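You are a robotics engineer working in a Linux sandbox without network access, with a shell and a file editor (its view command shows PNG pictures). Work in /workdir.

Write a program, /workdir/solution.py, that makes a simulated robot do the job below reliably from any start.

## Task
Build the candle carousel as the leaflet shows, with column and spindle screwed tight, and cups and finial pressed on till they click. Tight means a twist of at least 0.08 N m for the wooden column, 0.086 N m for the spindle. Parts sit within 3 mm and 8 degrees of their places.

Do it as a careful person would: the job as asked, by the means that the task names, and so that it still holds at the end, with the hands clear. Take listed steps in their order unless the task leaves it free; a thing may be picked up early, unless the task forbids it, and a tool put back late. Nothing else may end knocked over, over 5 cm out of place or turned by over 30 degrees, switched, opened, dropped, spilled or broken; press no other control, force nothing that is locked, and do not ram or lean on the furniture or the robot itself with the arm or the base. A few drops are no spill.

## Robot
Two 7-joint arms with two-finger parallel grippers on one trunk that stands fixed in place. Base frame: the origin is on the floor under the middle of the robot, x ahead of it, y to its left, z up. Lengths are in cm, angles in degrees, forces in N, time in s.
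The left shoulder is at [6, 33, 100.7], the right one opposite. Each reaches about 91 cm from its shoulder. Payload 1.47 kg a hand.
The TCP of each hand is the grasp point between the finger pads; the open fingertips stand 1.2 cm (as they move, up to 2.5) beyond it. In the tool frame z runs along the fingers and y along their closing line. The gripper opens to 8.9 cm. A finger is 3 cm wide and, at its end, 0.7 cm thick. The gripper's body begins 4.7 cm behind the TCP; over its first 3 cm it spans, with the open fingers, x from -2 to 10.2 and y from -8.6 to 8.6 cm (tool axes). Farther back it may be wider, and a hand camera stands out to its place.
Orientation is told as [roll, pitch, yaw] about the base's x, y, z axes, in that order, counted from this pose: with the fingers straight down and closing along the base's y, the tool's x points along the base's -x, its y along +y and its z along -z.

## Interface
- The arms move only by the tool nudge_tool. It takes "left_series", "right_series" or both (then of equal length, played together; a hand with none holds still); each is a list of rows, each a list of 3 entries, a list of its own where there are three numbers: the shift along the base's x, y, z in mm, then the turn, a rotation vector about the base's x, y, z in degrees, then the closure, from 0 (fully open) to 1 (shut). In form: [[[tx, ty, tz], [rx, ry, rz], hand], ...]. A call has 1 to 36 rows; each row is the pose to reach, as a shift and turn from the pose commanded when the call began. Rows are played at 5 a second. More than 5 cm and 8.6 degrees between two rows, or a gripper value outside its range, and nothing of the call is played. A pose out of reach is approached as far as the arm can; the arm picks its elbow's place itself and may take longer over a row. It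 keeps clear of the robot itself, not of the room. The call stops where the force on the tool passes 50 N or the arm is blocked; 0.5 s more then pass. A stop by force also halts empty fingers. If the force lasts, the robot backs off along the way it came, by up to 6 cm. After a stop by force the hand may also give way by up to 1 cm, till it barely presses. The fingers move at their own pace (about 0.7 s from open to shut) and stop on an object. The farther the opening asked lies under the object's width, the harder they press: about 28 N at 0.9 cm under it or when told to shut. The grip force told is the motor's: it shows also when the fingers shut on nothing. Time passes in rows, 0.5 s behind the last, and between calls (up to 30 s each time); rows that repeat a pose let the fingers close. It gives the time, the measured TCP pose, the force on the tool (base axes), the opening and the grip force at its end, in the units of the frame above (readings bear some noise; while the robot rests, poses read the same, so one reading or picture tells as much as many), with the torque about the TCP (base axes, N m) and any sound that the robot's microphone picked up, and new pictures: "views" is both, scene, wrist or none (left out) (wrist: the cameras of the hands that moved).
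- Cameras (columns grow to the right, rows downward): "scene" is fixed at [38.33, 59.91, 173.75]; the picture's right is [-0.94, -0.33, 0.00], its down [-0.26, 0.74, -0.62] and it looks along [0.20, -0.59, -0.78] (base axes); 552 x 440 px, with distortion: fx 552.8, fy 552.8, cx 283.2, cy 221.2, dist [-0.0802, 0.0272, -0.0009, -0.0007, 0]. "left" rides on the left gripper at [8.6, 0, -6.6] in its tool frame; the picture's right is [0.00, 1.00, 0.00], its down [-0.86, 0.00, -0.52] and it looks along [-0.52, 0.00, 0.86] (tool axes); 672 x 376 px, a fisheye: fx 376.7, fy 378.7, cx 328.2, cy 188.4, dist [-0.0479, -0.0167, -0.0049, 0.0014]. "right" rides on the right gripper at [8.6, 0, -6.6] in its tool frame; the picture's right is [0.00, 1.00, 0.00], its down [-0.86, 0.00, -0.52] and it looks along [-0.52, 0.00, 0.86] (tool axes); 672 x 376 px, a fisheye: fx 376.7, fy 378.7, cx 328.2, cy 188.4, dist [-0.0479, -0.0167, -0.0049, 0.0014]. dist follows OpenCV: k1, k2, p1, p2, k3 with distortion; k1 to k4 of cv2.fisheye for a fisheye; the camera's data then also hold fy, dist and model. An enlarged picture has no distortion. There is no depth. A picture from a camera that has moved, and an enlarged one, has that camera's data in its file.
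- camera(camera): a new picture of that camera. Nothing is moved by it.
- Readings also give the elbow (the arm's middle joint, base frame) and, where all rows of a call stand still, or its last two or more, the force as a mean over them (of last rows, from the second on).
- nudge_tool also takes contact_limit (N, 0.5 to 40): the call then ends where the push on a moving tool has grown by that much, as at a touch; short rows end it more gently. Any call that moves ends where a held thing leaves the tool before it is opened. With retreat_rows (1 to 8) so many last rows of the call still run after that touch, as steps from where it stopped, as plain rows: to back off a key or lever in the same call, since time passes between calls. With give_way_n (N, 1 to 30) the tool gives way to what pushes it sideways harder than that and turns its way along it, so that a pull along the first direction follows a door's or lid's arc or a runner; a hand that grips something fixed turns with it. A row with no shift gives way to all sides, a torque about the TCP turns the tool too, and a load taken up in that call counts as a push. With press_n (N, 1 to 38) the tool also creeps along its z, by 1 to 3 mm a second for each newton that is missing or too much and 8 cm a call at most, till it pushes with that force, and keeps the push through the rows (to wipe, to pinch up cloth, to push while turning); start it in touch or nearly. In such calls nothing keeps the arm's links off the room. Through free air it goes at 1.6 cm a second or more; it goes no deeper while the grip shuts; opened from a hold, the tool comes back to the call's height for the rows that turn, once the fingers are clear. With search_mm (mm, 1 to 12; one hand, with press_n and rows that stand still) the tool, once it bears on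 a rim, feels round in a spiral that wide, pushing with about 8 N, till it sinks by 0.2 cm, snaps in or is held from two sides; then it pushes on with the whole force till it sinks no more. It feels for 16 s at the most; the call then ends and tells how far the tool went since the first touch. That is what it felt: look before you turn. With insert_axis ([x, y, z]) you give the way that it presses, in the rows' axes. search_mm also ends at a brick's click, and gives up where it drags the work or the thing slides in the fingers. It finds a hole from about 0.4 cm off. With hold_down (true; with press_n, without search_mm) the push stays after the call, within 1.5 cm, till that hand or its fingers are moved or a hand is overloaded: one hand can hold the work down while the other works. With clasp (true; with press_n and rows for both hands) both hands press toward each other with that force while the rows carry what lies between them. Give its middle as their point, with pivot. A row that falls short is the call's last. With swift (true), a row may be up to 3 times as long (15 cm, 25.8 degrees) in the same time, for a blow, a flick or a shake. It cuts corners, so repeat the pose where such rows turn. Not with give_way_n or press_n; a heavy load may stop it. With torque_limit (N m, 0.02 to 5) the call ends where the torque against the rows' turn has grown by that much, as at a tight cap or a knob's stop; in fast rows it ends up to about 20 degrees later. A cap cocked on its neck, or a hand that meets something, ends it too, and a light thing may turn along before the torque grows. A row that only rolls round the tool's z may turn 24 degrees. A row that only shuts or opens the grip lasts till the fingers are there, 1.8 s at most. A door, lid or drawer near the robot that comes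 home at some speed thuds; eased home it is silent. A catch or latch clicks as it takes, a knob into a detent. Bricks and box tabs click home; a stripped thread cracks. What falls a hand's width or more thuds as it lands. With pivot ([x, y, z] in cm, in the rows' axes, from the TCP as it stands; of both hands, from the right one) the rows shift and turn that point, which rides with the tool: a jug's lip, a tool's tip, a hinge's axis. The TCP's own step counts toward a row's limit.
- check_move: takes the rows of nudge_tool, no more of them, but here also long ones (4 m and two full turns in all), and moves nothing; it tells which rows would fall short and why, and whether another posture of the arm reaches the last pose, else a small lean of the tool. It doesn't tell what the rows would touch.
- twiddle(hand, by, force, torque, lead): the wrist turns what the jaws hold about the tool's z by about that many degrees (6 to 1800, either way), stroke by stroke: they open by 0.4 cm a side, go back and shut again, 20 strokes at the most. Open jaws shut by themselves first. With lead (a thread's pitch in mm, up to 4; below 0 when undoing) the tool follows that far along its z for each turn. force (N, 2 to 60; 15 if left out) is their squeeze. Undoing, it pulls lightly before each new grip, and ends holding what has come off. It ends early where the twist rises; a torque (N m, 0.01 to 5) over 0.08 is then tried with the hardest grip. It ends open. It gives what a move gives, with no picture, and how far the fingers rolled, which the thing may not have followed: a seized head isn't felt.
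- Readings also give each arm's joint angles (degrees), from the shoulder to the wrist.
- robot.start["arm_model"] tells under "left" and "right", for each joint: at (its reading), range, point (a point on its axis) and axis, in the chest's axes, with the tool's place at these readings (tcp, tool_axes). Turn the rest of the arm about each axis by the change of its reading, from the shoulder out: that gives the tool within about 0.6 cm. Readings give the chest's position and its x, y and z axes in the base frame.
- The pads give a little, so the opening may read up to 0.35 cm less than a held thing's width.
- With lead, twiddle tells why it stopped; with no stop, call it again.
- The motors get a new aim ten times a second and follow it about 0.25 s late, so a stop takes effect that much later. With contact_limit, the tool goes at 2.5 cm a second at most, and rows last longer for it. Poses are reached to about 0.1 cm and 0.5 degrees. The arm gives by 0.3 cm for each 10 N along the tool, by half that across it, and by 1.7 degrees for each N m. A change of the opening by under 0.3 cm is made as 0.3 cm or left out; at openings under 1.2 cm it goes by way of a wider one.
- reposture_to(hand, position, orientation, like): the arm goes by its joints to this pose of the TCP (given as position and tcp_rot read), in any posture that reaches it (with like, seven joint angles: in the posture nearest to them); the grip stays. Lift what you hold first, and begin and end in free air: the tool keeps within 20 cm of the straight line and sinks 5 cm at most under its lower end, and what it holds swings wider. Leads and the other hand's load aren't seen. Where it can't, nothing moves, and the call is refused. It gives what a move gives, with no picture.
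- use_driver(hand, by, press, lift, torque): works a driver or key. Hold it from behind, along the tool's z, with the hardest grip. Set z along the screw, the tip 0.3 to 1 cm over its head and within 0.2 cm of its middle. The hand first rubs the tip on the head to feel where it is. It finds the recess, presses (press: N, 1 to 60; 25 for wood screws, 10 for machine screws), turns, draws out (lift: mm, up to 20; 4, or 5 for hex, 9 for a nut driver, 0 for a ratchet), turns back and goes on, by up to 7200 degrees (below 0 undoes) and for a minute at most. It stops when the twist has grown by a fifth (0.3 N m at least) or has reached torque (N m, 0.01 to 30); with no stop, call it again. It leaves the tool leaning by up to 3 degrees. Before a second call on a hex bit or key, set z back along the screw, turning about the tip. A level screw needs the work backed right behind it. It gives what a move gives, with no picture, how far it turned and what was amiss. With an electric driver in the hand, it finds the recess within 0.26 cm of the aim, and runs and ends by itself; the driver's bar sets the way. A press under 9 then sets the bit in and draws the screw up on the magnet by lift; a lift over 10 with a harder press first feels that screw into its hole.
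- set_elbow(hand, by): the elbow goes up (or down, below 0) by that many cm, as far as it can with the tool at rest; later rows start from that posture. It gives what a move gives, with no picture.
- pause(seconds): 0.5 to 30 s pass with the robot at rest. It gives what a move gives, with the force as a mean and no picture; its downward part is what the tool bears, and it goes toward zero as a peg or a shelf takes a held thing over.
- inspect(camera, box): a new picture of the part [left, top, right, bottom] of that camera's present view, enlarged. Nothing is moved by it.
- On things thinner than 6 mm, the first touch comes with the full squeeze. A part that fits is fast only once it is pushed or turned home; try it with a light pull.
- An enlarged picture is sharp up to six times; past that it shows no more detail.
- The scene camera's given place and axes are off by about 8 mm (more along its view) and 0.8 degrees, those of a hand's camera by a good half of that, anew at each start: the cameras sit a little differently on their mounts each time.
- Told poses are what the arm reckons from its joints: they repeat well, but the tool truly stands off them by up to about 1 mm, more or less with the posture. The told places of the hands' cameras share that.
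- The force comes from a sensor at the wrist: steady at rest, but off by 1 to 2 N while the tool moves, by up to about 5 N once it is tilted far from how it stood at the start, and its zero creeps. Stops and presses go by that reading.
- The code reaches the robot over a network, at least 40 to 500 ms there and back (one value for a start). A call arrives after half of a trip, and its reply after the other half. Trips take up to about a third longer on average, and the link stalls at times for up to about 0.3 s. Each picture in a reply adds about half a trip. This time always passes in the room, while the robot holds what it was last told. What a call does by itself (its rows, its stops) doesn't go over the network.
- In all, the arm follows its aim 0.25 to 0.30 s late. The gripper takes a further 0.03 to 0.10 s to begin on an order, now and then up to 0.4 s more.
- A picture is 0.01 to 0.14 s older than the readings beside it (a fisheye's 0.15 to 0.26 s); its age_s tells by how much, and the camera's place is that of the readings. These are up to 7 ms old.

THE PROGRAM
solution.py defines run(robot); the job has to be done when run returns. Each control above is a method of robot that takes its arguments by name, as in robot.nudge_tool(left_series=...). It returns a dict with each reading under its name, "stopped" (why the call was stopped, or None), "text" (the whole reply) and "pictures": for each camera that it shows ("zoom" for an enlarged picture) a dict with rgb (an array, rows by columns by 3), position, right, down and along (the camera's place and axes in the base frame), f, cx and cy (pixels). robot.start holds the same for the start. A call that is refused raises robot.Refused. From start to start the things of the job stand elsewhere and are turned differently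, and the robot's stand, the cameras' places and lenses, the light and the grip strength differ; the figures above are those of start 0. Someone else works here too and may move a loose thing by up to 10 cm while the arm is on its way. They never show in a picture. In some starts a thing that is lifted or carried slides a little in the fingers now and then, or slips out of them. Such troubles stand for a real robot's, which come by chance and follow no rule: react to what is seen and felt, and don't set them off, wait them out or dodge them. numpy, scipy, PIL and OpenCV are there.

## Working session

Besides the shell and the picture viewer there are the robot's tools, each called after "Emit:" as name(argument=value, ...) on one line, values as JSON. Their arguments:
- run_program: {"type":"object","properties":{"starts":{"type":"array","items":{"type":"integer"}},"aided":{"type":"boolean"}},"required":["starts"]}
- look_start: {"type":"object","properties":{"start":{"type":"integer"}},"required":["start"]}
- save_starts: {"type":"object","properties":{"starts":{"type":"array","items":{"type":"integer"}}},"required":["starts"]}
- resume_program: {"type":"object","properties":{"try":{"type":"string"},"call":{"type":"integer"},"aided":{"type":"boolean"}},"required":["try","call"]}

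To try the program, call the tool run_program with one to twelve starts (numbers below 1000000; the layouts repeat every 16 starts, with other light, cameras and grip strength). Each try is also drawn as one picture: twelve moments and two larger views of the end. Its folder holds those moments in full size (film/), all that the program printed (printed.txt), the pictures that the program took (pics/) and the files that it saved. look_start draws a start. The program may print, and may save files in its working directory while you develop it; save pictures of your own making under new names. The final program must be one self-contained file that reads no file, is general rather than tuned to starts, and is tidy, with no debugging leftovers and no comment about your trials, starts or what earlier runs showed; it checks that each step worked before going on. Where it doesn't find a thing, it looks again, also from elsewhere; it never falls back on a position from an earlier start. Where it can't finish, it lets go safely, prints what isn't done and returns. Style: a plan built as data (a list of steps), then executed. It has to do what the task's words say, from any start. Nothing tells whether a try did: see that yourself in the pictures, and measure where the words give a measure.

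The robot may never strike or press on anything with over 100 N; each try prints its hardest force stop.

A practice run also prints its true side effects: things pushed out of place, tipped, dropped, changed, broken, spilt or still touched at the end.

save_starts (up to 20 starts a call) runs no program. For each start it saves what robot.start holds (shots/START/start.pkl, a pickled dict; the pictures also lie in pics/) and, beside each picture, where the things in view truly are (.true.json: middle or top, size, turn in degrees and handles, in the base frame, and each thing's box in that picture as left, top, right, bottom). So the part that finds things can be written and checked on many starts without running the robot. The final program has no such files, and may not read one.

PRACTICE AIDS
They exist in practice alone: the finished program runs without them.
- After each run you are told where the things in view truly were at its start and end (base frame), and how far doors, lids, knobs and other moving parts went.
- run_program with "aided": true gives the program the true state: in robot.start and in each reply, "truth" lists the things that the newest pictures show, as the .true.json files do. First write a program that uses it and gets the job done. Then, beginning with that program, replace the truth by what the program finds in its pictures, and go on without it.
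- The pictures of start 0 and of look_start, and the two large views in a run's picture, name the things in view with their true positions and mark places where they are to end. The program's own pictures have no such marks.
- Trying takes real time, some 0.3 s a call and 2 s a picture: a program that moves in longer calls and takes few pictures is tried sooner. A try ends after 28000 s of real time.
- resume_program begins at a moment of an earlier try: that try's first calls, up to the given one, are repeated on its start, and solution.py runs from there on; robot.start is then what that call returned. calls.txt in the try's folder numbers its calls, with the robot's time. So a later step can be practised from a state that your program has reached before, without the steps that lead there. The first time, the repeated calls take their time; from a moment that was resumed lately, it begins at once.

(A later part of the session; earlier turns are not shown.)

Emit:
run_program(starts=[40,41,42,43,44,45,46,47,48,53], aided=true)

```text
start 40: the program ran to its end; ended at 1238 s after 469 calls; force stops 0; side effects: none; picture: runs/029_start40/film.png
truly, at the start (base frame, cm): carousel base middle [71.6, -9.8, 75.6], turned -98.0 degrees; slim candle middle [75.0, 13.1, 78.4], turned -82.0 degrees; wooden tree middle [55.1, 4.8, 77.2], turned -104.0 degrees; slim candle middle [74.3, 18.0, 78.4], turned -82.0 degrees; wooden tree middle [62.6, 5.2, 77.2], turned -79.0 degrees; slim candle middle [73.6, 23.0, 78.4], turned -82.0 degrees; wooden tree middle [56.5, 15.1, 77.2], turned -83.0 degrees; scalloped disc middle [76.2, -40.3, 74.4], turned -115.0 degrees; vane hub middle [78.3, -26.9, 75.7], turned -75.0 degrees; vane middle [55.7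, -44.2, 76.6], turned -89.0 degrees; vane middle [61.2, -44.0, 76.6], turned -89.0 degrees; vane middle [66.7, -43.9, 76.6], turned -89.0 degrees; vane middle [55.5, -32.6, 76.6], turned 91.0 degrees; vane middle [61.0, -32.4, 76.6], turned 91.0 degrees; vane middle [66.5, -32.3, 76.6], turned 91.0 degrees; candle cup middle [69.6, 12.3, 76.6], turned -82.0 degrees
truly, at the end (base frame, cm): carousel base middle [59.5, -2.0, 75.6], turned -90.0 degrees; slim candle middle [66.5, -2.0, 80.1], turned 163.0 degrees; wooden tree middle [54.0, -2.1, 78.4], turned -89.0 degrees; slim candle middle [56.0, 4.0, 80.1], turned -103.0 degrees; wooden tree middle [62.4, -6.9, 78.4], turned 161.0 degrees; slim candle middle [56.1, -8.1, 80.1], turned 124.0 degrees; wooden tree middle [62.3, 2.8, 78.4], turned -111.0 degrees; scalloped disc middle [59.5, -2.1, 84.5], turned -47.0 degrees; vane hub middle [59.6, -2.0, 97.6], turned -47.0 degrees; vane middle [52.4, -3.7, 97.5], turned -167.0 degrees; vane middle [57.4, -9.1, 97.5], turned -107.0 degrees; vane middle [64.6, -7.4, 97.5], turned -47.0 degrees; vane middle [54.5, 3.3, 97.5], turned 133.0 degrees; vane middle [61.7, 5.0, 97.5], turned 73.0 degrees; vane middle [66.7, -0.4, 97.5], turned 13.0 degrees; candle cup middle [66.5, -2.0, 76.4], turned 166.0 degrees

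start 41: the program ran to its end; ended at 1154 s after 445 calls; force stops 0; side effects: none; picture: runs/029_start41/film.png
truly, at the start (base frame, cm): carousel base middle [72.6, -9.2, 75.6], turned -95.0 degrees; slim candle middle [80.0, 10.8, 78.4], turned -75.0 degrees; wooden tree middle [53.5, -1.6, 77.2], turned -104.0 degrees; slim candle middle [78.6, 15.6, 78.4], turned -75.0 degrees; wooden tree middle [62.6, 5.3, 77.2], turned -66.0 degrees; slim candle middle [77.3, 20.5, 78.4], turned -75.0 degrees; wooden tree middle [60.5, 14.9, 77.2], turned -105.0 degrees; scalloped disc middle [76.5, -38.2, 74.4], turned -100.0 degrees; vane hub middle [77.1, -25.8, 75.7], turned -83.0 degrees; vane middle [54.2, -41.0, 76.6], turned -93.0 degrees; vane middle [59.7, -41.3, 76.6], turned -93.0 degrees; vane middle [65.2, -41.6, 76.6], turned -93.0 degrees; vane middle [54.9, -29.4, 76.6], turned 87.0 degrees; vane middle [60.4, -29.7, 76.6], turned 87.0 degrees; vane middle [65.9, -30.0, 76.6], turned 87.0 degrees; candle cup middle [74.8, 9.4, 76.6], turned -75.0 degrees
truly, at the end (base frame, cm): carousel base middle [60.1, -2.0, 75.6], turned -76.0 degrees; slim candle middle [66.9, -0.3, 80.1], turned -143.0 degrees; wooden tree middle [61.6, 3.3, 78.4], turned -105.0 degrees; slim candle middle [55.3, 3.0, 80.1], turned -80.0 degrees; wooden tree middle [54.7, -3.4, 78.4], turned -51.0 degrees; slim candle middle [58.2, -8.8, 80.1], turned -65.0 degrees; wooden tree middle [64.0, -6.0, 78.4], turned -121.0 degrees; scalloped disc middle [60.1, -2.0, 84.5], turned -101.0 degrees; vane hub middle [60.1, -2.0, 97.6], turned -57.0 degrees; vane middle [52.8, -2.4, 97.5], turned -177.0 degrees; vane middle [56.8, -8.6, 97.5], turned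 -117.0 degrees; vane middle [64.1, -8.2, 97.5], turned -57.0 degrees; vane middle [56.1, 4.1, 97.5], turned 123.0 degrees; vane middle [63.5, 4.5, 97.5], turned 63.0 degrees; vane middle [67.4, -1.7, 97.5], turned 3.0 degrees; candle cup middle [66.9, -0.3, 76.4], turned -91.0 degrees

start 42: the program ran to its end; ended at 1277 s after 449 calls; force stops 0; side effects: none; picture: runs/029_start42/film.png
truly, at the start (base frame, cm): carousel base middle [65.8, -8.1, 75.6], turned -112.0 degrees; slim candle middle [73.9, 9.2, 78.4], turned -108.0 degrees; wooden tree middle [58.1, 8.2, 77.2], turned -74.0 degrees; slim candle middle [75.4, 14.0, 78.4], turned -108.0 degrees; wooden tree middle [58.2, 13.9, 77.2], turned -89.0 degrees; slim candle middle [76.9, 18.8, 78.4], turned -108.0 degrees; wooden tree middle [54.9, 20.6, 77.2], turned -72.0 degrees; scalloped disc middle [78.0, -38.1, 74.4], turned -52.0 degrees; vane hub middle [76.9, -27.2, 75.7], turned -74.0 degrees; vane middle [56.9, -41.1, 76.6], turned -88.0 degrees; vane middle [62.4, -40.9, 76.6], turned -88.0 degrees; vane middle [67.9, -40.8, 76.6], turned -88.0 degrees; vane middle [56.6, -29.5, 76.6], turned 92.0 degrees; vane middle [62.1, -29.3, 76.6], turned 92.0 degrees; vane middle [67.6, -29.2, 76.6], turned 92.0 degrees; candle cup middle [68.7, 10.8, 76.6], turned -108.0 degrees
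truly, at the end (base frame, cm): carousel base middle [60.3, -3.0, 75.6], turned -96.0 degrees; slim candle middle [67.2, -3.7, 80.1], turned 167.0 degrees; wooden tree middle [62.5, -8.1, 78.4], turned -34.0 degrees; slim candle middle [57.4, 3.4, 80.1], turned -130.0 degrees; wooden tree middle [54.7, -2.5, 78.4], turned -65.0 degrees; slim candle middle [56.2, -8.7, 80.1], turned -113.0 degrees; wooden tree middle [63.5, 1.5, 78.4], turned -92.0 degrees; scalloped disc middle [60.3, -3.0, 84.5], turned 17.0 degrees; vane hub middle [60.2, -3.0, 97.6], turned -44.0 degrees; vane middle [53.2, -5.1, 97.5], turned -164.0 degrees; vane middle [58.5, -10.2, 97.5], turned -104.0 degrees; vane middle [65.6, -8.1, 97.5], turned -44.0 degrees; vane middle [54.9, 2.0, 97.5], turned 136.0 degrees; vane middle [62.0, 4.1, 97.5], turned 76.0 degrees; vane middle [67.3, -1.0, 97.5], turned 16.0 degrees; candle cup middle [67.2, -3.7, 76.4], turned 173.0 degrees

start 43: the program ran to its end; ended at 1149 s after 441 calls; force stops 0; side effects: none; picture: runs/029_start43/film.png
truly, at the start (base frame, cm): carousel base middle [65.8, -8.1, 75.6], turned -98.0 degrees; slim candle middle [77.4, 8.7, 78.4], turned -75.0 degrees; wooden tree middle [54.4, 7.1, 77.2], turned -87.0 degrees; slim candle middle [76.1, 13.5, 78.4], turned -75.0 degrees; wooden tree middle [54.6, 16.5, 77.2], turned -77.0 degrees; slim candle middle [74.8, 18.4, 78.4], turned -75.0 degrees; wooden tree middle [60.2, 16.5, 77.2], turned -100.0 degrees; scalloped disc middle [79.1, -41.6, 74.4], turned -94.0 degrees; vane hub middle [77.0, -25.6, 75.7], turned -75.0 degrees; vane middle [57.6, -42.8, 76.6], turned -80.0 degrees; vane middle [63.0, -41.9, 76.6], turned -80.0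 degrees; vane middle [68.4, -41.0, 76.6], turned -80.0 degrees; vane middle [55.6, -31.4, 76.6], turned 100.0 degrees; vane middle [61.0, -30.5, 76.6], turned 100.0 degrees; vane middle [66.5, -29.5, 76.6], turned 100.0 degrees; candle cup middle [72.1, 7.3, 76.6], turned -75.0 degrees
truly, at the end (base frame, cm): carousel base middle [59.4, -3.1, 75.6], turned -80.0 degrees; slim candle middle [66.2, -1.8, 80.1], turned -166.0 degrees; wooden tree middle [53.9, -4.0, 78.4], turned -62.0 degrees; slim candle middle [54.9, 2.3, 80.1], turned -72.0 degrees; wooden tree middle [61.4, 2.2, 78.4], turned -97.0 degrees; slim candle middle [57.0, -9.6, 80.1], turned -43.0 degrees; wooden tree middle [63.1, -7.4, 78.4], turned -121.0 degrees; scalloped disc middle [59.5, -3.0, 84.5], turned -10.0 degrees; vane hub middle [59.4, -3.0, 97.6], turned -51.0 degrees; vane middle [52.2, -4.2, 97.5], turned -171.0 degrees; vane middle [56.9, -9.9, 97.5], turned -111.0 degrees; vane middle [64.1, -8.7, 97.5], turned -51.0 degrees; vane middle [54.8, 2.6, 97.5], turned 129.0 degrees; vane middle [62.0, 3.9, 97.5], turned 69.0 degrees; vane middle [66.7, -1.8, 97.5], turned 9.0 degrees; candle cup middle [66.3, -1.8, 76.4], turned -94.0 degrees

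start 44: the program ran to its end; ended at 1179 s after 448 calls; force stops 0; side effects: none; picture: runs/029_start44/film.png
truly, at the start (base frame, cm): carousel base middle [70.2, -8.3, 75.6], turned -71.0 degrees; slim candle middle [73.0, 10.5, 78.4], turned -107.0 degrees; wooden tree middle [60.0, 8.7, 77.2], turned -89.0 degrees; slim candle middle [74.4, 15.3, 78.4], turned -107.0 degrees; wooden tree middle [61.6, 14.0, 77.2], turned -99.0 degrees; slim candle middle [75.8, 20.1, 78.4], turned -107.0 degrees; wooden tree middle [58.2, 24.7, 77.2], turned -79.0 degrees; scalloped disc middle [76.4, -39.7, 74.4], turned -110.0 degrees; vane hub middle [76.6, -26.8, 75.7], turned -80.0 degrees; vane middle [53.8, -41.9, 76.6], turned -91.0 degrees; vane middle [59.3, -42.0, 76.6], turned -91.0 degrees; vane middle [64.8, -42.1, 76.6], turned -91.0 degrees; vane middle [54.0, -30.3, 76.6], turned 89.0 degrees; vane middle [59.5, -30.4, 76.6], turned 89.0 degrees; vane middle [65.0, -30.5, 76.6], turned 89.0 degrees; candle cup middle [67.8, 12.1, 76.6], turned -107.0 degrees
truly, at the end (base frame, cm): carousel base middle [59.8, -3.5, 75.6], turned -62.0 degrees; slim candle middle [66.0, -0.2, 80.1], turned 167.0 degrees; wooden tree middle [60.0, 2.1, 78.4], turned -47.0 degrees; slim candle middle [53.8, 0.3, 80.1], turned -147.0 degrees; wooden tree middle [54.8, -6.1, 78.4], turned -116.0 degrees; slim candle middle [59.5, -10.5, 80.1], turned -71.0 degrees; wooden tree middle [64.5, -6.5, 78.4], turned -96.0 degrees; scalloped disc middle [59.8, -3.5, 84.5], turned -42.0 degrees; vane hub middle [59.7, -3.5, 97.6], turned -61.0 degrees; vane middle [52.4, -3.4, 97.5], turned 179.0 degrees; vane middle [55.9, -9.8, 97.5], turned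 -121.0 degrees; vane middle [63.3, -9.9, 97.5], turned -61.0 degrees; vane middle [56.2, 2.9, 97.5], turned 119.0 degrees; vane middle [63.5, 2.8, 97.5], turned 59.0 degrees; vane middle [67.1, -3.6, 97.5], turned -1.0 degrees; candle cup middle [66.0, -0.2, 76.4], turned 176.0 degrees

start 45: the program ran to its end; ended at 1229 s after 457 calls; force stops 1, the hardest at 50 N; side effects: none; picture: runs/029_start45/film.png
truly, at the start (base frame, cm): carousel base middle [71.0, -9.5, 75.6], turned -90.0 degrees; slim candle middle [72.1, 9.3, 78.4], turned -92.0 degrees; wooden tree middle [54.7, -4.6, 77.2], turned -70.0 degrees; slim candle middle [72.4, 14.3, 78.4], turned -92.0 degrees; wooden tree middle [58.7, 7.4, 77.2], turned -93.0 degrees; slim candle middle [72.6, 19.3, 78.4], turned -92.0 degrees; wooden tree middle [60.9, 13.7, 77.2], turned -98.0 degrees; scalloped disc middle [78.7, -36.7, 74.4], turned -93.0 degrees; vane hub middle [78.0, -26.4, 75.7], turned -85.0 degrees; vane middle [55.2, -42.1, 76.6], turned -90.0 degrees; vane middle [60.7, -42.1, 76.6], turned -90.0 degrees; vane middle [66.2, -42.0, 76.6], turned -90.0 degrees; vane middle [55.2, -30.5, 76.6], turned 90.0 degrees; vane middle [60.7, -30.5, 76.6], turned 90.0 degrees; vane middle [66.2, -30.4, 76.6], turned 90.0 degrees; candle cup middle [66.8, 9.5, 76.6], turned -92.0 degrees
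truly, at the end (base frame, cm): carousel base middle [60.4, -2.0, 75.6], turned -76.0 degrees; slim candle middle [67.2, -0.3, 80.1], turned 172.0 degrees; wooden tree middle [64.2, -6.0, 78.4], turned -100.0 degrees; slim candle middle [55.6, 3.1, 80.1], turned -80.0 degrees; wooden tree middle [61.9, 3.4, 78.4], turned -92.0 degrees; slim candle middle [58.4, -8.7, 80.1], turned 127.0 degrees; wooden tree middle [54.9, -3.3, 78.4], turned -127.0 degrees; scalloped disc middle [60.4, -1.9, 84.5], turned -105.0 degrees; vane hub middle [60.4, -2.0, 97.6], turned -60.0 degrees; vane middle [53.0, -2.0, 97.5], turned -180.0 degrees; vane middle [56.8, -8.4, 97.5], turned -120.0 degrees; vane middle [64.1, -8.3, 97.5], turned -60.0 degrees; vane middle [56.6, 4.4, 97.5], turned 120.0 degrees; vane middle [64.0, 4.4, 97.5], turned 60.0 degrees; vane middle [67.7, -1.9, 97.5], turned 0.0 degrees; candle cup middle [67.2, -0.3, 76.4], turned 180.0 degrees

start 46: the program ran to its end; ended at 1340 s after 468 calls; force stops 0; side effects: none; picture: runs/029_start46/film.png
truly, at the start (base frame, cm): carousel base middle [69.5, -5.2, 75.6], turned -91.0 degrees; slim candle middle [72.8, 11.5, 78.4], turned -101.0 degrees; wooden tree middle [56.0, 3.9, 77.2], turned -73.0 degrees; slim candle middle [73.7, 16.4, 78.4], turned -101.0 degrees; wooden tree middle [55.9, 17.8, 77.2], turned -102.0 degrees; slim candle middle [74.6, 21.3, 78.4], turned -101.0 degrees; wooden tree middle [56.3, 23.3, 77.2], turned -120.0 degrees; scalloped disc middle [76.0, -39.9, 74.4], turned -86.0 degrees; vane hub middle [77.3, -27.2, 75.7], turned -75.0 degrees; vane middle [56.9, -34.1, 76.6], turned -88.0 degrees; vane middle [62.4, -34.0, 76.6], turned -88.0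 degrees; vane middle [67.9, -33.8, 76.6], turned -88.0 degrees; vane middle [56.6, -22.5, 76.6], turned 92.0 degrees; vane middle [62.1, -22.4, 76.6], turned 92.0 degrees; vane middle [67.6, -22.2, 76.6], turned 92.0 degrees; candle cup middle [67.5, 12.5, 76.6], turned -101.0 degrees
truly, at the end (base frame, cm): carousel base middle [60.4, -1.6, 75.6], turned -82.0 degrees; slim candle middle [67.3, -0.6, 80.1], turned 166.0 degrees; wooden tree middle [63.9, -6.0, 78.4], turned -79.0 degrees; slim candle middle [56.1, 3.9, 80.1], turned -115.0 degrees; wooden tree middle [54.9, -2.4, 78.4], turned -124.0 degrees; slim candle middle [57.8, -8.1, 80.1], turned 64.0 degrees; wooden tree middle [62.5, 3.5, 78.4], turned -97.0 degrees; scalloped disc middle [60.4, -1.6, 84.5], turned -13.0 degrees; vane hub middle [60.4, -1.6, 97.6], turned -63.0 degrees; vane middle [53.1, -1.3, 97.5], turned 177.0 degrees; vane middle [56.5, -7.8, 97.5], turned -123.0 degrees; vane middle [63.8, -8.2, 97.5], turned -63.0 degrees; vane middle [57.1, 4.9, 97.5], turned 117.0 degrees; vane middle [64.4, 4.5, 97.5], turned 57.0 degrees; vane middle [67.8, -2.0, 97.5], turned -3.0 degrees; candle cup middle [67.3, -0.6, 76.4], turned 173.0 degrees

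start 47: the program ran to its end; ended at 1151 s after 432 calls; force stops 0; side effects: none; picture: runs/029_start47/film.png
truly, at the start (base frame, cm): carousel base middle [70.2, -8.5, 75.6], turned -101.0 degrees; slim candle middle [77.4, 10.5, 78.4], turned -78.0 degrees; wooden tree middle [62.8, 8.3, 77.2], turned -91.0 degrees; slim candle middle [76.4, 15.4, 78.4], turned -78.0 degrees; wooden tree middle [53.3, 15.7, 77.2], turned -82.0 degrees; slim candle middle [75.3, 20.3, 78.4], turned -78.0 degrees; wooden tree middle [57.9, 24.7, 77.2], turned -78.0 degrees; scalloped disc middle [76.5, -41.6, 74.4], turned -80.0 degrees; vane hub middle [77.7, -27.4, 75.7], turned -69.0 degrees; vane middle [56.3, -43.2, 76.6], turned -94.0 degrees; vane middle [61.8, -43.6, 76.6], turned -94.0 degrees; vane middle [67.3, -44.0, 76.6], turned -94.0 degrees; vane middle [57.2, -31.6, 76.6], turned 86.0 degrees; vane middle [62.6, -32.0, 76.6], turned 86.0 degrees; vane middle [68.1, -32.4, 76.6], turned 86.0 degrees; candle cup middle [72.1, 9.4, 76.6], turned -78.0 degrees
truly, at the end (base frame, cm): carousel base middle [59.6, -3.7, 75.6], turned -80.0 degrees; slim candle middle [66.5, -2.4, 80.1], turned -176.0 degrees; wooden tree middle [54.1, -4.7, 78.4], turned -36.0 degrees; slim candle middle [55.1, 1.7, 80.1], turned -146.0 degrees; wooden tree middle [63.2, -8.0, 78.4], turned -102.0 degrees; slim candle middle [57.2, -10.3, 80.1], turned -54.0 degrees; wooden tree middle [61.5, 1.6, 78.4], turned -83.0 degrees; scalloped disc middle [59.6, -3.7, 84.5], turned -11.0 degrees; vane hub middle [59.6, -3.7, 97.6], turned -43.0 degrees; vane middle [52.6, -5.9, 97.5], turned -163.0 degrees; vane middle [58.0, -10.9, 97.5], turned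 -103.0 degrees; vane middle [65.0, -8.7, 97.5], turned -43.0 degrees; vane middle [54.3, 1.3, 97.5], turned 137.0 degrees; vane middle [61.3, 3.5, 97.5], turned 77.0 degrees; vane middle [66.7, -1.6, 97.5], turned 17.0 degrees; candle cup middle [66.5, -2.4, 76.4], turned 175.0 degrees

start 48: the program ran to its end; ended at 1164 s after 448 calls; force stops 0; side effects: none; picture: runs/029_start48/film.png
truly, at the start (base frame, cm): carousel base middle [70.4, -8.4, 75.6], turned -88.0 degrees; slim candle middle [74.9, 12.8, 78.4], turned -93.0 degrees; wooden tree middle [60.4, 8.6, 77.2], turned -83.0 degrees; slim candle middle [75.1, 17.7, 78.4], turned -93.0 degrees; wooden tree middle [54.3, 17.0, 77.2], turned -115.0 degrees; slim candle middle [75.4, 22.7, 78.4], turned -93.0 degrees; wooden tree middle [61.5, 18.3, 77.2], turned -76.0 degrees; scalloped disc middle [82.1, -35.3, 74.4], turned -90.0 degrees; vane hub middle [74.1, -25.7, 75.7], turned -88.0 degrees; vane middle [56.6, -44.4, 76.6], turned -81.0 degrees; vane middle [62.1, -43.5, 76.6], turned -81.0 degrees; vane middle [67.5, -42.7, 76.6], turned -81.0 degrees; vane middle [54.8, -32.9, 76.6], turned 99.0 degrees; vane middle [60.3, -32.1, 76.6], turned 99.0 degrees; vane middle [65.7, -31.2, 76.6], turned 99.0 degrees; candle cup middle [69.5, 13.0, 76.6], turned -93.0 degrees
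truly, at the end (base frame, cm): carousel base middle [59.6, -3.1, 75.6], turned -65.0 degrees; slim candle middle [66.0, -0.1, 80.1], turned 167.0 degrees; wooden tree middle [54.6, -5.5, 78.4], turned -27.0 degrees; slim candle middle [53.9, 0.9, 80.1], turned -85.0 degrees; wooden tree middle [60.1, 2.5, 78.4], turned -136.0 degrees; slim candle middle [59.0, -10.1, 80.1], turned -71.0 degrees; wooden tree middle [64.2, -6.3, 78.4], turned -96.0 degrees; scalloped disc middle [59.7, -3.0, 84.5], turned -44.0 degrees; vane hub middle [59.6, -3.1, 97.6], turned -63.0 degrees; vane middle [52.3, -2.7, 97.5], turned 177.0 degrees; vane middle [55.6, -9.2, 97.5], turned -123.0 degrees; vane middle [62.9, -9.6, 97.5], turned -63.0 degrees; vane middle [56.3, 3.5, 97.5], turned 117.0 degrees; vane middle [63.6, 3.1, 97.5], turned 57.0 degrees; vane middle [66.9, -3.5, 97.5], turned -3.0 degrees; candle cup middle [66.0, -0.1, 76.4], turned 174.0 degrees

start 53: the program ran to its end; ended at 1316 s after 464 calls; force stops 0; side effects: none; picture: runs/029_start53/film.png
truly, at the start (base frame, cm): carousel base middle [68.7, -8.8, 75.6], turned -98.0 degrees; slim candle middle [74.4, 12.9, 78.4], turned -93.0 degrees; wooden tree middle [56.9, 7.2, 77.2], turned -70.0 degrees; slim candle middle [74.6, 17.9, 78.4], turned -93.0 degrees; wooden tree middle [62.5, 5.4, 77.2], turned -110.0 degrees; slim candle middle [74.9, 22.9, 78.4], turned -93.0 degrees; wooden tree middle [59.1, 13.7, 77.2], turned -63.0 degrees; scalloped disc middle [78.1, -38.1, 74.4], turned -117.0 degrees; vane hub middle [83.7, -27.2, 75.7], turned -104.0 degrees; vane middle [56.4, -39.2, 76.6], turned -86.0 degrees; vane middle [61.9, -38.8, 76.6], turned -86.0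 degrees; vane middle [67.4, -38.5, 76.6], turned -86.0 degrees; vane middle [55.6, -27.6, 76.6], turned 94.0 degrees; vane middle [61.1, -27.3, 76.6], turned 94.0 degrees; vane middle [66.6, -26.9, 76.6], turned 94.0 degrees; candle cup middle [69.0, 13.2, 76.6], turned -93.0 degrees
truly, at the end (base frame, cm): carousel base middle [60.1, -2.9, 75.6], turned -77.0 degrees; slim candle middle [66.9, -1.3, 80.1], turned 172.0 degrees; wooden tree middle [54.7, -4.1, 78.4], turned -88.0 degrees; slim candle middle [55.4, 2.3, 80.1], turned -97.0 degrees; wooden tree middle [61.8, 2.5, 78.4], turned -67.0 degrees; slim candle middle [58.1, -9.5, 80.1], turned 119.0 degrees; wooden tree middle [64.0, -7.0, 78.4], turned -80.0 degrees; scalloped disc middle [60.2, -2.8, 84.5], turned -55.0 degrees; vane hub middle [60.1, -2.9, 97.6], turned -62.0 degrees; vane middle [64.1, 3.3, 97.5], turned 58.0 degrees; vane middle [56.7, 3.6, 97.5], turned 118.0 degrees; vane middle [52.8, -2.6, 97.5], turned 178.0 degrees; vane middle [67.5, -3.2, 97.5], turned -2.0 degrees; vane middle [63.5, -9.4, 97.5], turned -62.0 degrees; vane middle [56.2, -9.1, 97.5], turned -122.0 degrees; candle cup middle [67.0, -1.3, 76.4], turned 178.0 degrees
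```

```bash
cd /workdir; W=400 ./sd '029*'
```

```text
##### 029_start40
18 candle 2 #272: g5 | the cup can't be made out ck
##### 029_start41
##### 029_start42
##### 029_start43
##### 029_start44
15 disc #194: g5 | the disc is not where it was S(76.4,-39.7,74.2,1,0.77) C(76.4,-39.6,74.2,1,0.65) g5 ck
##### 029_start45
##### 029_start46
6 base within reach #35: g0 LEFT base within | the base has slipped out of the right hand
20 hub #312: g5 | the hub is not where it was S(78.3,-21.2,75.6,2,0.73) C(78.3,-21.2,75.7,0,0.71) g10 ck
##### 029_start47
##### 029_start48
##### 029_start53
20 hub #306: g20 | the hub is not where it was S(89.3,-32.4,75.5,1,0.7) C(89.3,-32.4,75.7,0,0.71) g35 ck
```

```bash
cd /workdir && wc -l dev/src/*.py && cat dev/mk.sh && cat dev/src/10_geometry.py dev/src/20_parts.py
```

```text
  217 dev/src/10_geometry.py
  245 dev/src/20_parts.py
  209 dev/src/30_vision.py
   96 dev/src/35_spot.py
  182 dev/src/40_arm.py
   76 dev/src/50_room.py
  197 dev/src/60_bench.py
  230 dev/src/65_handle.py
  264 dev/src/70_build.py
 1716 total
#!/bin/bash
# dev build: sources + shim + optional extra file
cd /workdir/dev; cat src/*.py shim.py "$@" > ../solution.py; python3 -c "import runpy;runpy.run_path('../solution.py')"
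"""Builds the candle carousel with two arms.

Every part is found by fitting its outline to the hand cameras' pictures: on the
table, again in the fingers over its seat, and once more after it is let go.
PLAN, at the end of the file, lists the steps. Units are cm, degrees and N.
"""
from contextlib import suppress
from dataclasses import dataclass
from functools import lru_cache
from itertools import cycle, product

import cv2
import numpy as np
from numpy.linalg import inv, norm
from scipy.optimize import least_squares
from scipy.spatial import ConvexHull
from scipy.spatial.transform import Rotation


class Trouble(Exception):
    """A step did not go as it should."""


# ---------------------------------------------------------------- geometry

UP = np.array([0.0, 0.0, 1.0])


def frame(at=(0, 0, 0), turn=(0, 0, 0)):
    """A 4 x 4 pose from a place and a rotation vector or matrix."""
    pose = np.eye(4)
    turn = np.asarray(turn, float)
    pose[:3, :3] = turn if turn.ndim == 2 else cv2.Rodrigues(np.radians(turn))[0]
    pose[:3, 3] = at
    return pose


def upright(at, yaw=0.0):
    return frame(at, (0, 0, yaw))


def turned(roll, pitch, yaw):
    return frame(turn=Rotation.from_euler("xyz", [roll, pitch, yaw], degrees=True).as_matrix())


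def shifted(pose, by):
    return frame(by) @ pose


def apply(pose, points):
    return np.asarray(points, float) @ pose[:3, :3].T + pose[:3, 3]


def wrap(angle, period=360.0):
    return (angle + period / 2) % period - period / 2


def bearing(vector):
    return np.degrees(np.arctan2(vector[1], vector[0]))


def polar(radius, angle, z=0.0):
    return np.array([radius * np.cos(np.radians(angle)), radius * np.sin(np.radians(angle)), z])


def angle_between(a, b):
    return np.degrees(np.arctan2(norm(np.cross(a, b)), np.dot(a, b)))


def lean_of(pose):
    return angle_between(pose[:3, 2], UP)


def turn_between(a, b):
    """The rotation vector, in base axes, that turns pose a as pose b is."""
    return Rotation.from_matrix(b[:3, :3] @ a[:3, :3].T).as_rotvec(degrees=True)


def swing(a, b):
    """The shortest rotation vector that takes direction a to direction b."""
    axis = np.cross(a, b)
    return axis / norm(axis) * angle_between(a, b) if norm(axis) > 1e-9 else np.zeros(3)


def about(point, turn):
    """The motion that turns about a point."""
    return frame(point, turn) @ frame(-np.asarray(point))


class Solid:
    """A convex body, given by its corners."""

    def __init__(self, corners):
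        self.corners = np.asarray(corners, float)
        faces = np.unique(ConvexHull(self.corners).equations.round(5), axis=0)
        self.normals, self.offsets = faces[:, :3], -faces[:, 3]
        self.middle = self.corners.mean(0)
        self.radius = norm(self.corners - self.middle, axis=1).max()


def box(xs, ys, zs):
    return Solid(list(product(xs, ys, zs)))


def pierce(points, ways, solids, pose, grow):
    """How far each ray runs until it has left the solids, widened by grow, behind; else 0."""
    points = apply(inv(pose), points)
    ways = np.broadcast_to(ways, points.shape) @ pose[:3, :3]
    depth = np.zeros(len(points))
    for solid in solids:
        toward = solid.middle - points
        along = np.maximum(np.einsum("ij,ij->i", toward, ways), 0)
        aside = np.einsum("ij,ij->i", toward, toward) - along ** 2
        near = np.flatnonzero(aside < (solid.radius + 2 * max(grow, 0)) ** 2)
        if not len(near):
            continue
        rate = ways[near] @ solid.normals.T
        rate[np.abs(rate) < 1e-9] = 1e-9
        wider = grow * np.sqrt(np.abs(1 - rate ** 2)) if grow > 0 else grow
        cross = (solid.offsets + wider - points[near] @ solid.normals.T) / rate
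        enter = np.where(rate < 0, cross, 0).max(1)
        leave = np.where(rate > 0, cross, np.inf).min(1)
        depth[near] = np.maximum(depth[near], np.where(leave > enter, leave, 0))
    return depth


def ring(radius, z, count, at=(0, 0)):
    angle = np.arange(count) * 2 * np.pi / count
    return np.c_[at[0] + radius * np.cos(angle), at[1] + radius * np.sin(angle), np.full(count, z)]


class Shape:
    """A rigid thing: convex solids, and the edges by which a camera knows it."""

    def __init__(self, pitch=0.2):
        self.pitch = pitch
        self.solids = []
        self.cones = []
        self.edges = np.zeros((0, 7))    # point, tangent, how deep it may lie in the solids
        self.cloud = np.zeros((0, 3))    # points on the surface, for keeping clear of it

    def add_edges(self, points, tangents, sunk):
        tangents = np.broadcast_to(tangents, points.shape)
        tangents = tangents / norm(tangents, axis=1, keepdims=True)
        self.edges = np.vstack([self.edges, np.c_[points, tangents, np.full(len(points), sunk)]])
        return self

    def add_solid(self, lower, upper):
        self.solids.append(Solid(np.vstack([lower, upper])))
        mesh = np.concatenate([np.linspace(lower, upper, 2 + int(norm(upper[0] - lower[0]))),
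                               np.linspace(upper, np.tile(upper.mean(0), (len(upper), 1)), 12)])
        side = norm(upper - np.roll(upper, 1, 0), axis=1).max()
        mesh = np.linspace(mesh, np.roll(mesh, 1, 1), 1 + int(side), endpoint=False).reshape(-1, 3)
        cloud = np.vstack([upper, self.cloud, mesh])
        self.cloud = cloud[np.unique((cloud / (3 * self.pitch)).round(), axis=0, return_index=True)[1]]

    def along(self, a, b):
        count = max(1, round(norm(b - a) / self.pitch))
        return a + np.outer((np.arange(count) + 0.5) / count, b - a)

    def loop(self, corners, sunk=0.0):
        corners = np.asarray(corners, float)
        for a, b in zip(corners, np.roll(corners, -1, 0)):
            self.add_edges(self.along(a, b), b - a, sunk)
        return self

    def circle(self, radius, z, at=(0, 0), sunk=0.0):
        points = ring(radius, z, max(16 if sunk else 8, round(2 * np.pi * radius / self.pitch)), at)
        return self.add_edges(points, np.cross(UP, points - [at[0], at[1], z]), sunk)

    def hole(self, radius, z, lead_in, at=(0, 0)):
        return self.circle(radius + 0.11, z, at, 0.3).circle(radius, z - lead_in, at, 0.3 + lead_in)

    def lathe(self, *profile):
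        """Adds a turned body about z; the profile is (radius, z) from the foot up."""
        for radius, z in profile:
            self.circle(radius, z)
        for (r0, z0), (r1, z1) in zip(profile, profile[1:]):
            if z1 > z0:
                count = 20 if r0 < 2 else 64
                self.cones.append((r0, z0, r1, z1))
                self.add_solid(ring(r0, z0, count), ring(r1, z1, count))
        return self

    def prism(self, outline, z0, z1, pose=np.eye(4), corners=True):
        lower, upper = (apply(pose, np.c_[outline, np.full(len(outline), z)]) for z in (z0, z1))
        self.add_solid(lower, upper)
        for a, b in zip(lower, upper) if corners else ():
            self.add_edges(self.along(a, b), b - a, 0.0)
        return self.loop(lower).loop(upper)

    def outline(self, eye):
        """Points, tangents and weights of the edges seen from eye, all in the shape's frame."""
        rows = [self.edges]
        for r0, z0, r1, z1 in self.cones:
            cosine = (r0 + (r1 - r0) * (eye[2] - z0) / (z1 - z0)) / max(norm(eye[:2]), 1e-6)
            for side in (-1, 1) if abs(cosine) < 1 else ():
                angle = bearing(eye) + side * np.degrees(np.arccos(cosine))
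                a, b = polar(r0, angle, z0), polar(r1, angle, z1)
                rows += [np.r_[point, (b - a) / norm(b - a), 0.0] for point in self.along(a, b)]
        rows = np.vstack(rows)
        ways = eye - rows[:, :3]
        ways /= norm(ways, axis=1, keepdims=True)
        seen = pierce(rows[:, :3], ways, self.solids, np.eye(4), -0.01) <= rows[:, 6]
        points, tangents, sunk, ways = rows[seen, :3], rows[seen, 3:6], rows[seen, 6], ways[seen]
        aside = np.cross(ways, tangents)
        aside *= 0.05 / np.maximum(norm(aside, axis=1, keepdims=True), 1e-6)
        backed = [pierce(points + side * aside + 30 * ways, -ways, self.solids, np.eye(4), 0) > 0
                  for side in (-1, 1)]
        crease = backed[0] & backed[1]
        return points, tangents, np.where(sunk > 0, 0.6, np.where(crease, 0.25, 1.0))


def rectangle(x0, x1, y0, y1):
    return [(x0, y0), (x1, y0), (x1, y1), (x0, y1)]


# ---------------------------------------------------------------- the kit and the robot

TABLE = 74.0
TABLE_AREA = ((50.0, 104.0), (-70.0, 54.0))
WORK_SITE = np.array([60.2, -3.0])      # where both hands reach the base from straight above
WORK_YAW = 24.0                         # so turned, no candle stands right behind the spindle
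SHOULDERS = {"left": np.array([6, 33, 100.7]), "right": np.array([6, -33, 100.7])}
MIDDLE = [(69, -16), (69, -6), (66, 6), (76, -10)]
LEFT_SIDE = [(64, 3), (66, 18), (76, 12), (66, 32), (58, -6)]
RIGHT_SIDE = [(72, -24), (72, -40), (80, -32), (68, -50)]


@dataclass(eq=False)
class Kind:
    name: str
    shape: Shape
    colour: str
    hand: str
    repeat: float = 0.0         # it looks the same after this turn; 0 if it is round
    width: float = 0.0          # between the pads
    grip: tuple = (0.0, 0.0)    # x and lowest z of the fingertips
    spins: tuple = ()           # the ways that the hand may face it; any if there is none
    entry: float = 0.0          # how far it goes into or over its seat
    proud: tuple = (-0.6, 0.35)  # how far it may stand above its seat when it is in but not yet fastened

    @property
    def height(self):
        return self.shape.cloud[:, 2].max()

    @property
    def middle(self):
        return (self.shape.cloud.min(0) + self.shape.cloud.max(0)) / 2

    @property
    def slide(self):
        """How far it may slide down in the fingers without falling."""
        return float(np.clip(0.7 * (self.height - self.grip[1]), 1.5, 4.5))

    def lookalikes(self, pose):
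        """The poses that are easily taken for this one: but for its peg, a vane is the same upside down."""
        return [pose, pose @ about((0, 0, 1.75), (180, 0, 0))] if self is VANE else [pose]

    def lying(self, site, pose):
        """Its pose when it lies on the table at that site, turned as in the given pose."""
        lowest = apply(pose, self.shape.cloud)[:, 2].min()
        return shifted(pose, [*(site - apply(pose, self.middle)[:2]), TABLE - lowest])


def base_shape():
    shape = Shape(0.3).circle(9.44, 1.97, sunk=0.1).lathe((0.3, 2.0), (0.3, 3.05), (0.2, 3.2))
    shape.add_solid(ring(9.44, 0, 64), ring(9.44, 1.97, 64))
    for k in range(3):
        shape.hole(0.38, 2.0, 0.3, polar(7.0, 120 * k)).hole(0.93, 2.0, 0.3, polar(5.6, 120 * k + 60))
    return shape


def disc_shape():
    shape = Shape()
    shape.add_solid(ring(2.75, 0, 24), ring(2.75, 0.9, 24))
    rim = [polar(2.76 + 0.145 * np.cos(np.radians(12 * a)), a) for a in np.arange(0, 360, 5.0)]
    return shape.loop(rim, 0.5).loop(rim + 0.9 * UP, 0.3).circle(0.34, 0.9, sunk=0.3)


def hub_shape():
    shape = Shape().lathe((3.9, 0.04), (3.9, 1.4)).lathe((1.0, 1.4), (1.0, 3.4)).circle(0.32, 3.4, sunk=0.3)
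    for angle, (half, z) in product(range(0, 360, 60), ((0.49, 1.4), (0.37, 1.28))):
        corners = np.c_[rectangle(2.8 - half, 2.8 + half, -half, half), np.full(4, z)]
        shape.loop(apply(turned(0, 0, angle), corners), 0.3)
    return shape


def vane_shape():
    side = [(2.84, 0.79), (8.03, 2.2), (9.17, 1.82), (9.68, 0.85)]
    blade = [(x, -y) for x, y in side] + side[::-1]
    return (Shape().prism(rectangle(-0.35, 0.35, -0.35, 0.35), 0, 1.1)
            .prism(rectangle(-0.54, 3.63, -0.58, 0.58), 1.12, 2.38)
            .prism(blade, -0.09, 0.09, frame((0, 0, 1.75), (30, 0, 0))))


BASE = Kind("base", base_shape(), "wood", "right", 120, 0.56, (0, 2.15))
TREE = Kind("tree", Shape().lathe((0.9, 0.05), (0.9, 1.4), (1.5, 1.4), (1.5, 2.4), (0.9, 3.1), (1.2, 3.1),
                                  (1.2, 3.9), (0.6, 4.6), (0.85, 4.6), (0.1, 6.4)),
            "green", "left", 0, 3.0, (0, 1.25), entry=0.8)
CUP = Kind("cup", Shape().lathe((0.39, 0.05), (0.39, 1.0), (1.5, 1.0), (1.8, 1.28)).lathe((1.0, 1.28), (1.0, 2.8))
           .hole(0.725, 2.8, 0.12), "brass", "left", 0, 2.0, (0, 1.45), entry=1.0, proud=(-0.6, 0.72))
COLUMN = Kind("column", Shape().lathe((1.2, 0), (1.2, 2.0), (0.9, 2.7), (0.9, 4.0), (1.2, 4.6), (1.2, 8.0),
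                                      (0.3, 8.0), (0.3, 9.85), (0.2, 10.0)),
              "wood", "left", 0, 2.4, (0, 5.2), entry=1.2, proud=(0.1, 0.7))
DISC = Kind("disc", disc_shape(), "red", "right", 30, 5.7, (0, 0.12), tuple(range(15, 360, 30)), 2.0)
SPINDLE = Kind("spindle", Shape().lathe((0.8, 0), (0.8, 10.8), (0.3, 10.8), (0.3, 15.15), (0.2, 15.3)),
               "brass", "left", 0, 1.6, (0, 8.8), entry=1.1, proud=(0.25, 0.88))
CANDLE = Kind("candle", Shape().lathe((0.7, 0.04), (0.7, 6.6), (0.2, 7.6), (0.12, 7.6), (0.12, 8.3)),
              "red", "left", 0, 1.4, (0, 4.6), entry=1.4)
HUB = Kind("hub", hub_shape(), "red", "right", 60, 2.0, (0, 1.7), entry=4.5)
VANE = Kind("vane", vane_shape(), "pale wood", "right", 360, 1.2, (1.0, 1.25), (0, 180), 1.1)
FINIAL = Kind("finial", Shape(0.1).lathe((0.8, 0.02), (0.8, 1.5), (0.4, 2.0), (0.1, 2.8)),
              "brass", "right", 0, 1.6, (0, 0.2), entry=0.9, proud=(-0.6, 0.45))
RACK = Kind("rack", Shape(0.4).prism(rectangle(-9.9, 9.9, -4.9, 4.9), 0, 2.2), "wood", "left", 360)
HOLDER = Kind("vane holder", Shape(0.4).prism(rectangle(-5.05, 5.05, -7.93, 7.93), 0, 2.2), "wood", "right", 180)

# Where the parts wait in the rack and the holder.
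SLOTS = {
    RACK: [(CUP, frame((x, -2.7, 1.2))) for x in (7.5, 2.5, -2.5)]
    + [(CANDLE, frame((x, 2.7, 0.6))) for x in (7.5, 2.5, -2.5)]
    + [(COLUMN, frame((-7.5, -2.7, 1.0))), (SPINDLE, frame((-7.5, 2.7, 0.6)))],
    HOLDER: [(VANE, turned(0, 0, yaw) @ frame((1.25, y, 1.1))) for yaw in (0, 180) for y in (-5.5, 0, 5.5)],
}

# What each kind of part sits on in the carousel, and where.
SEATS = {
    TREE: (BASE, [frame(polar(5.6, 120 * k + 60, 1.2)) for k in range(3)]),
    CUP: (BASE, [frame(polar(7.0, 120 * k, 1.0)) for k in range(3)]),
    COLUMN: (BASE, [frame((0, 0, 2.0))]),
    DISC: (COLUMN, [frame((0, 0, 8.0))]),
    SPINDLE: (COLUMN, [frame((0, 0, 9.05))]),
    CANDLE: (CUP, [frame((0, 0, 1.25))]),
    HUB: (SPINDLE, [frame((0, 0, 10.8))]),
    VANE: (HUB, [upright(polar(2.8, 60 * k, 0.3), 60 * k) for k in range(6)]),
    FINIAL: (SPINDLE, [frame((0, 0, 14.45))]),
}

# How a part may lie after a fall, as roll and pitch.
RESTS = {TREE: [(0, 96)], CUP: [(0, 42), (0, 118), (0, 180)], COLUMN: [(0, 90)], DISC: [(0, 22)],
         SPINDLE: [(0, 90)], CANDLE: [(0, 90)], HUB: [(0, 20), (0, 55), (0, 145), (0, 180)], FINIAL: [(0, 90)],
         VANE: [(-38, 8), (-70, -3), (90, -9), (130, 0), (167, 0)]}

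# The points by which a part can be taken however it lies, and its width there; the best comes first.
WAISTS = {
    TREE: [((0, 0, 2.3), 3.0), ((0, 0, 4.9), 2.4)],
    CUP: [((0, 0, 1.25), 3.6)],
    COLUMN: [((0, 0, 6.0), 2.4), ((0, 0, 1.0), 2.4)],
    DISC: [((0, 0, 0.45), 5.7)],
    SPINDLE: [((0, 0, 7.0), 1.6), ((0, 0, 10.0), 1.6), ((0, 0, 2.0), 1.6)],
    CANDLE: [((0, 0, 4.8), 1.4), ((0, 0, 1.0), 1.4)],
    HUB: [((0, 0, 0.7), 7.8)],
    VANE: [((1.0, 0, 1.75), 3.0), ((8.0, 0, 1.75), 4.4)],
    FINIAL: [((0, 0, 1.2), 1.6)],
}

FULL_GAP = 8.9
CAMERA = frame((8.635, 0, -6.62), [[0, -0.855804, -0.5173], [1, 0, 0], [0, -0.5173, 0.855804]])
TOOL_DOWN = np.diag([-1.0, 1.0, -1.0])


def finger_length(gap):
    """How far the fingertips stand beyond the TCP; they swing on links."""
    return np.sqrt(5.5 ** 2 - (gap / 2 - 0.9) ** 2) - 2.95


@lru_cache(maxsize=None)
def hand_solids(gap):
    """Fingers, links, body and camera of a hand, in its tool frame."""
    half, tip = gap / 2, finger_length(gap)
    solids = []
    for side in (-1, 1):
        link = [(half + 0.1, tip - 4.2), (half + 1.5, tip - 4.2), (5.2 + 0.9 * half, tip - 6.7), (1.5, -7.0)]
        solids += [box((-1.6, 1.6), (side * half, side * (half + 0.72)), (tip - 4.3, tip - 0.4)),
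                   Solid([(x * wide, side * y, z) for x in (-1, 1) for y in (half, half + 0.72)
                          for wide, z in ((1.6, tip - 0.45), (1.47, tip - 0.13), (1.15, tip))]),
                   box((-0.85, 0.85), (side * (half + 0.6), side * (half + 1.35)), (tip - 4.3, tip - 1.0)),
                   Solid([(x, side * y, z) for x in (-1.4, 1.4) for y, z in link])]
    body = [*product((-2.5, 2.5), (-5.3, 5.3), [-4.6]), *product((-3.75, 3.75), (-4.8, 4.8), [-15])]
    stick = [(x, y, z) for y in (-0.6, 0.6) for x, z in ((3, -12), (3, -13.5), (9, -8), (9, -9.8))]
    return solids + [Solid(body), Solid(stick), box((-3.8, 5.3), (-3.8, 3.8), (-28, -15)),
                     box((-5.4, -3), (-2.6, 2.6), (-12, -8.1)), box((7.3, 11), (-1.5, 1.5), (-9.8, -6.5))]


def attitude(heading, tilt):
    """Tool axes with the camera toward heading and the fingers leaning that way by tilt."""
    return turned(0, -tilt, heading)[:3, :3] @ np.diag([1.0, -1, -1])


def corner_drop(tilt):
    """How much lower a leaning fingertip's corner is than its middle."""
    return 1.15 * np.sin(np.radians(abs(tilt))) + 0.45 * (1 - np.cos(np.radians(tilt)))


def grip_pose(kind, spin, tilt):
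    """The tool's pose, in the part's frame, when it holds the part."""
    tip = polar(0.8 * np.clip(tilt / 20, -1, 1), spin, corner_drop(tilt)) + [kind.grip[0], 0, kind.grip[1]]
    return frame(tip, attitude(spin, tilt)) @ frame((0, 0, -finger_length(kind.width)))


def waist_grip(thing, waist, width, heading, tilt):
    """The same for a part that lies: the tool stands so in the room, with the pads' lowest corner at the waist."""
    waist, lean = apply(thing.pose, waist), np.radians(tilt)
    excess = corner_drop(tilt) + 0.55 * np.cos(lean) + 0.12 - (waist[2] - max(thing.cloud[:, 2].min(), TABLE))
    aside = np.clip(max(excess, 0) / np.sin(lean), -1.1, 1.1) if tilt else 0.0
    pose = frame(waist + max(excess - aside * np.sin(lean), 0) * UP, attitude(heading, tilt))
    return inv(thing.pose) @ pose @ frame((aside, 0, 0.55 - finger_length(width)))


class Thing:
    """A part, the rack or the holder. Its pose is kept relative to what carries it, if anything does."""

    def __init__(self, kind, pose, carrier=None):
        self.kind, self.carrier, self.offset = kind, carrier, pose
        self.astray = carrier is None   # it has to be looked for
        self.fast = False               # it has clicked or come tight
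        self.fitted = False             # it has been seen in its seat
        self.width = kind.width         # where it was last gripped
        self.misses = 0                 # times that it was not where the hand went for it
        self.snags = 0                  # times that it could not be taken as it lay

    def lose(self):
        self.rest_on(None)
        self.astray = True

    @property
    def pose(self):
        return self.offset if self.carrier is None else self.carrier.pose @ self.offset

    @pose.setter
    def pose(self, pose):
        self.offset = pose if self.carrier is None else inv(self.carrier.pose) @ pose

    def rest_on(self, carrier, pose=None):
        pose = self.pose if pose is None else pose
        self.carrier = carrier
        self.pose = pose

    @property
    def root(self):
        return self.carrier.root if isinstance(self.carrier, Thing) else self

    def rides_on(self, other):
        return self.carrier is other or isinstance(self.carrier, Thing) and self.carrier.rides_on(other)

    @property
    def at(self):
        return self.pose[:3, 3]

    @property
    def middle(self):
        return apply(self.pose, self.kind.middle)

    @property
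    def body(self):
        return self.kind.shape, self.pose

    @property
    def cloud(self):
        return apply(self.pose, self.kind.shape.cloud)
```

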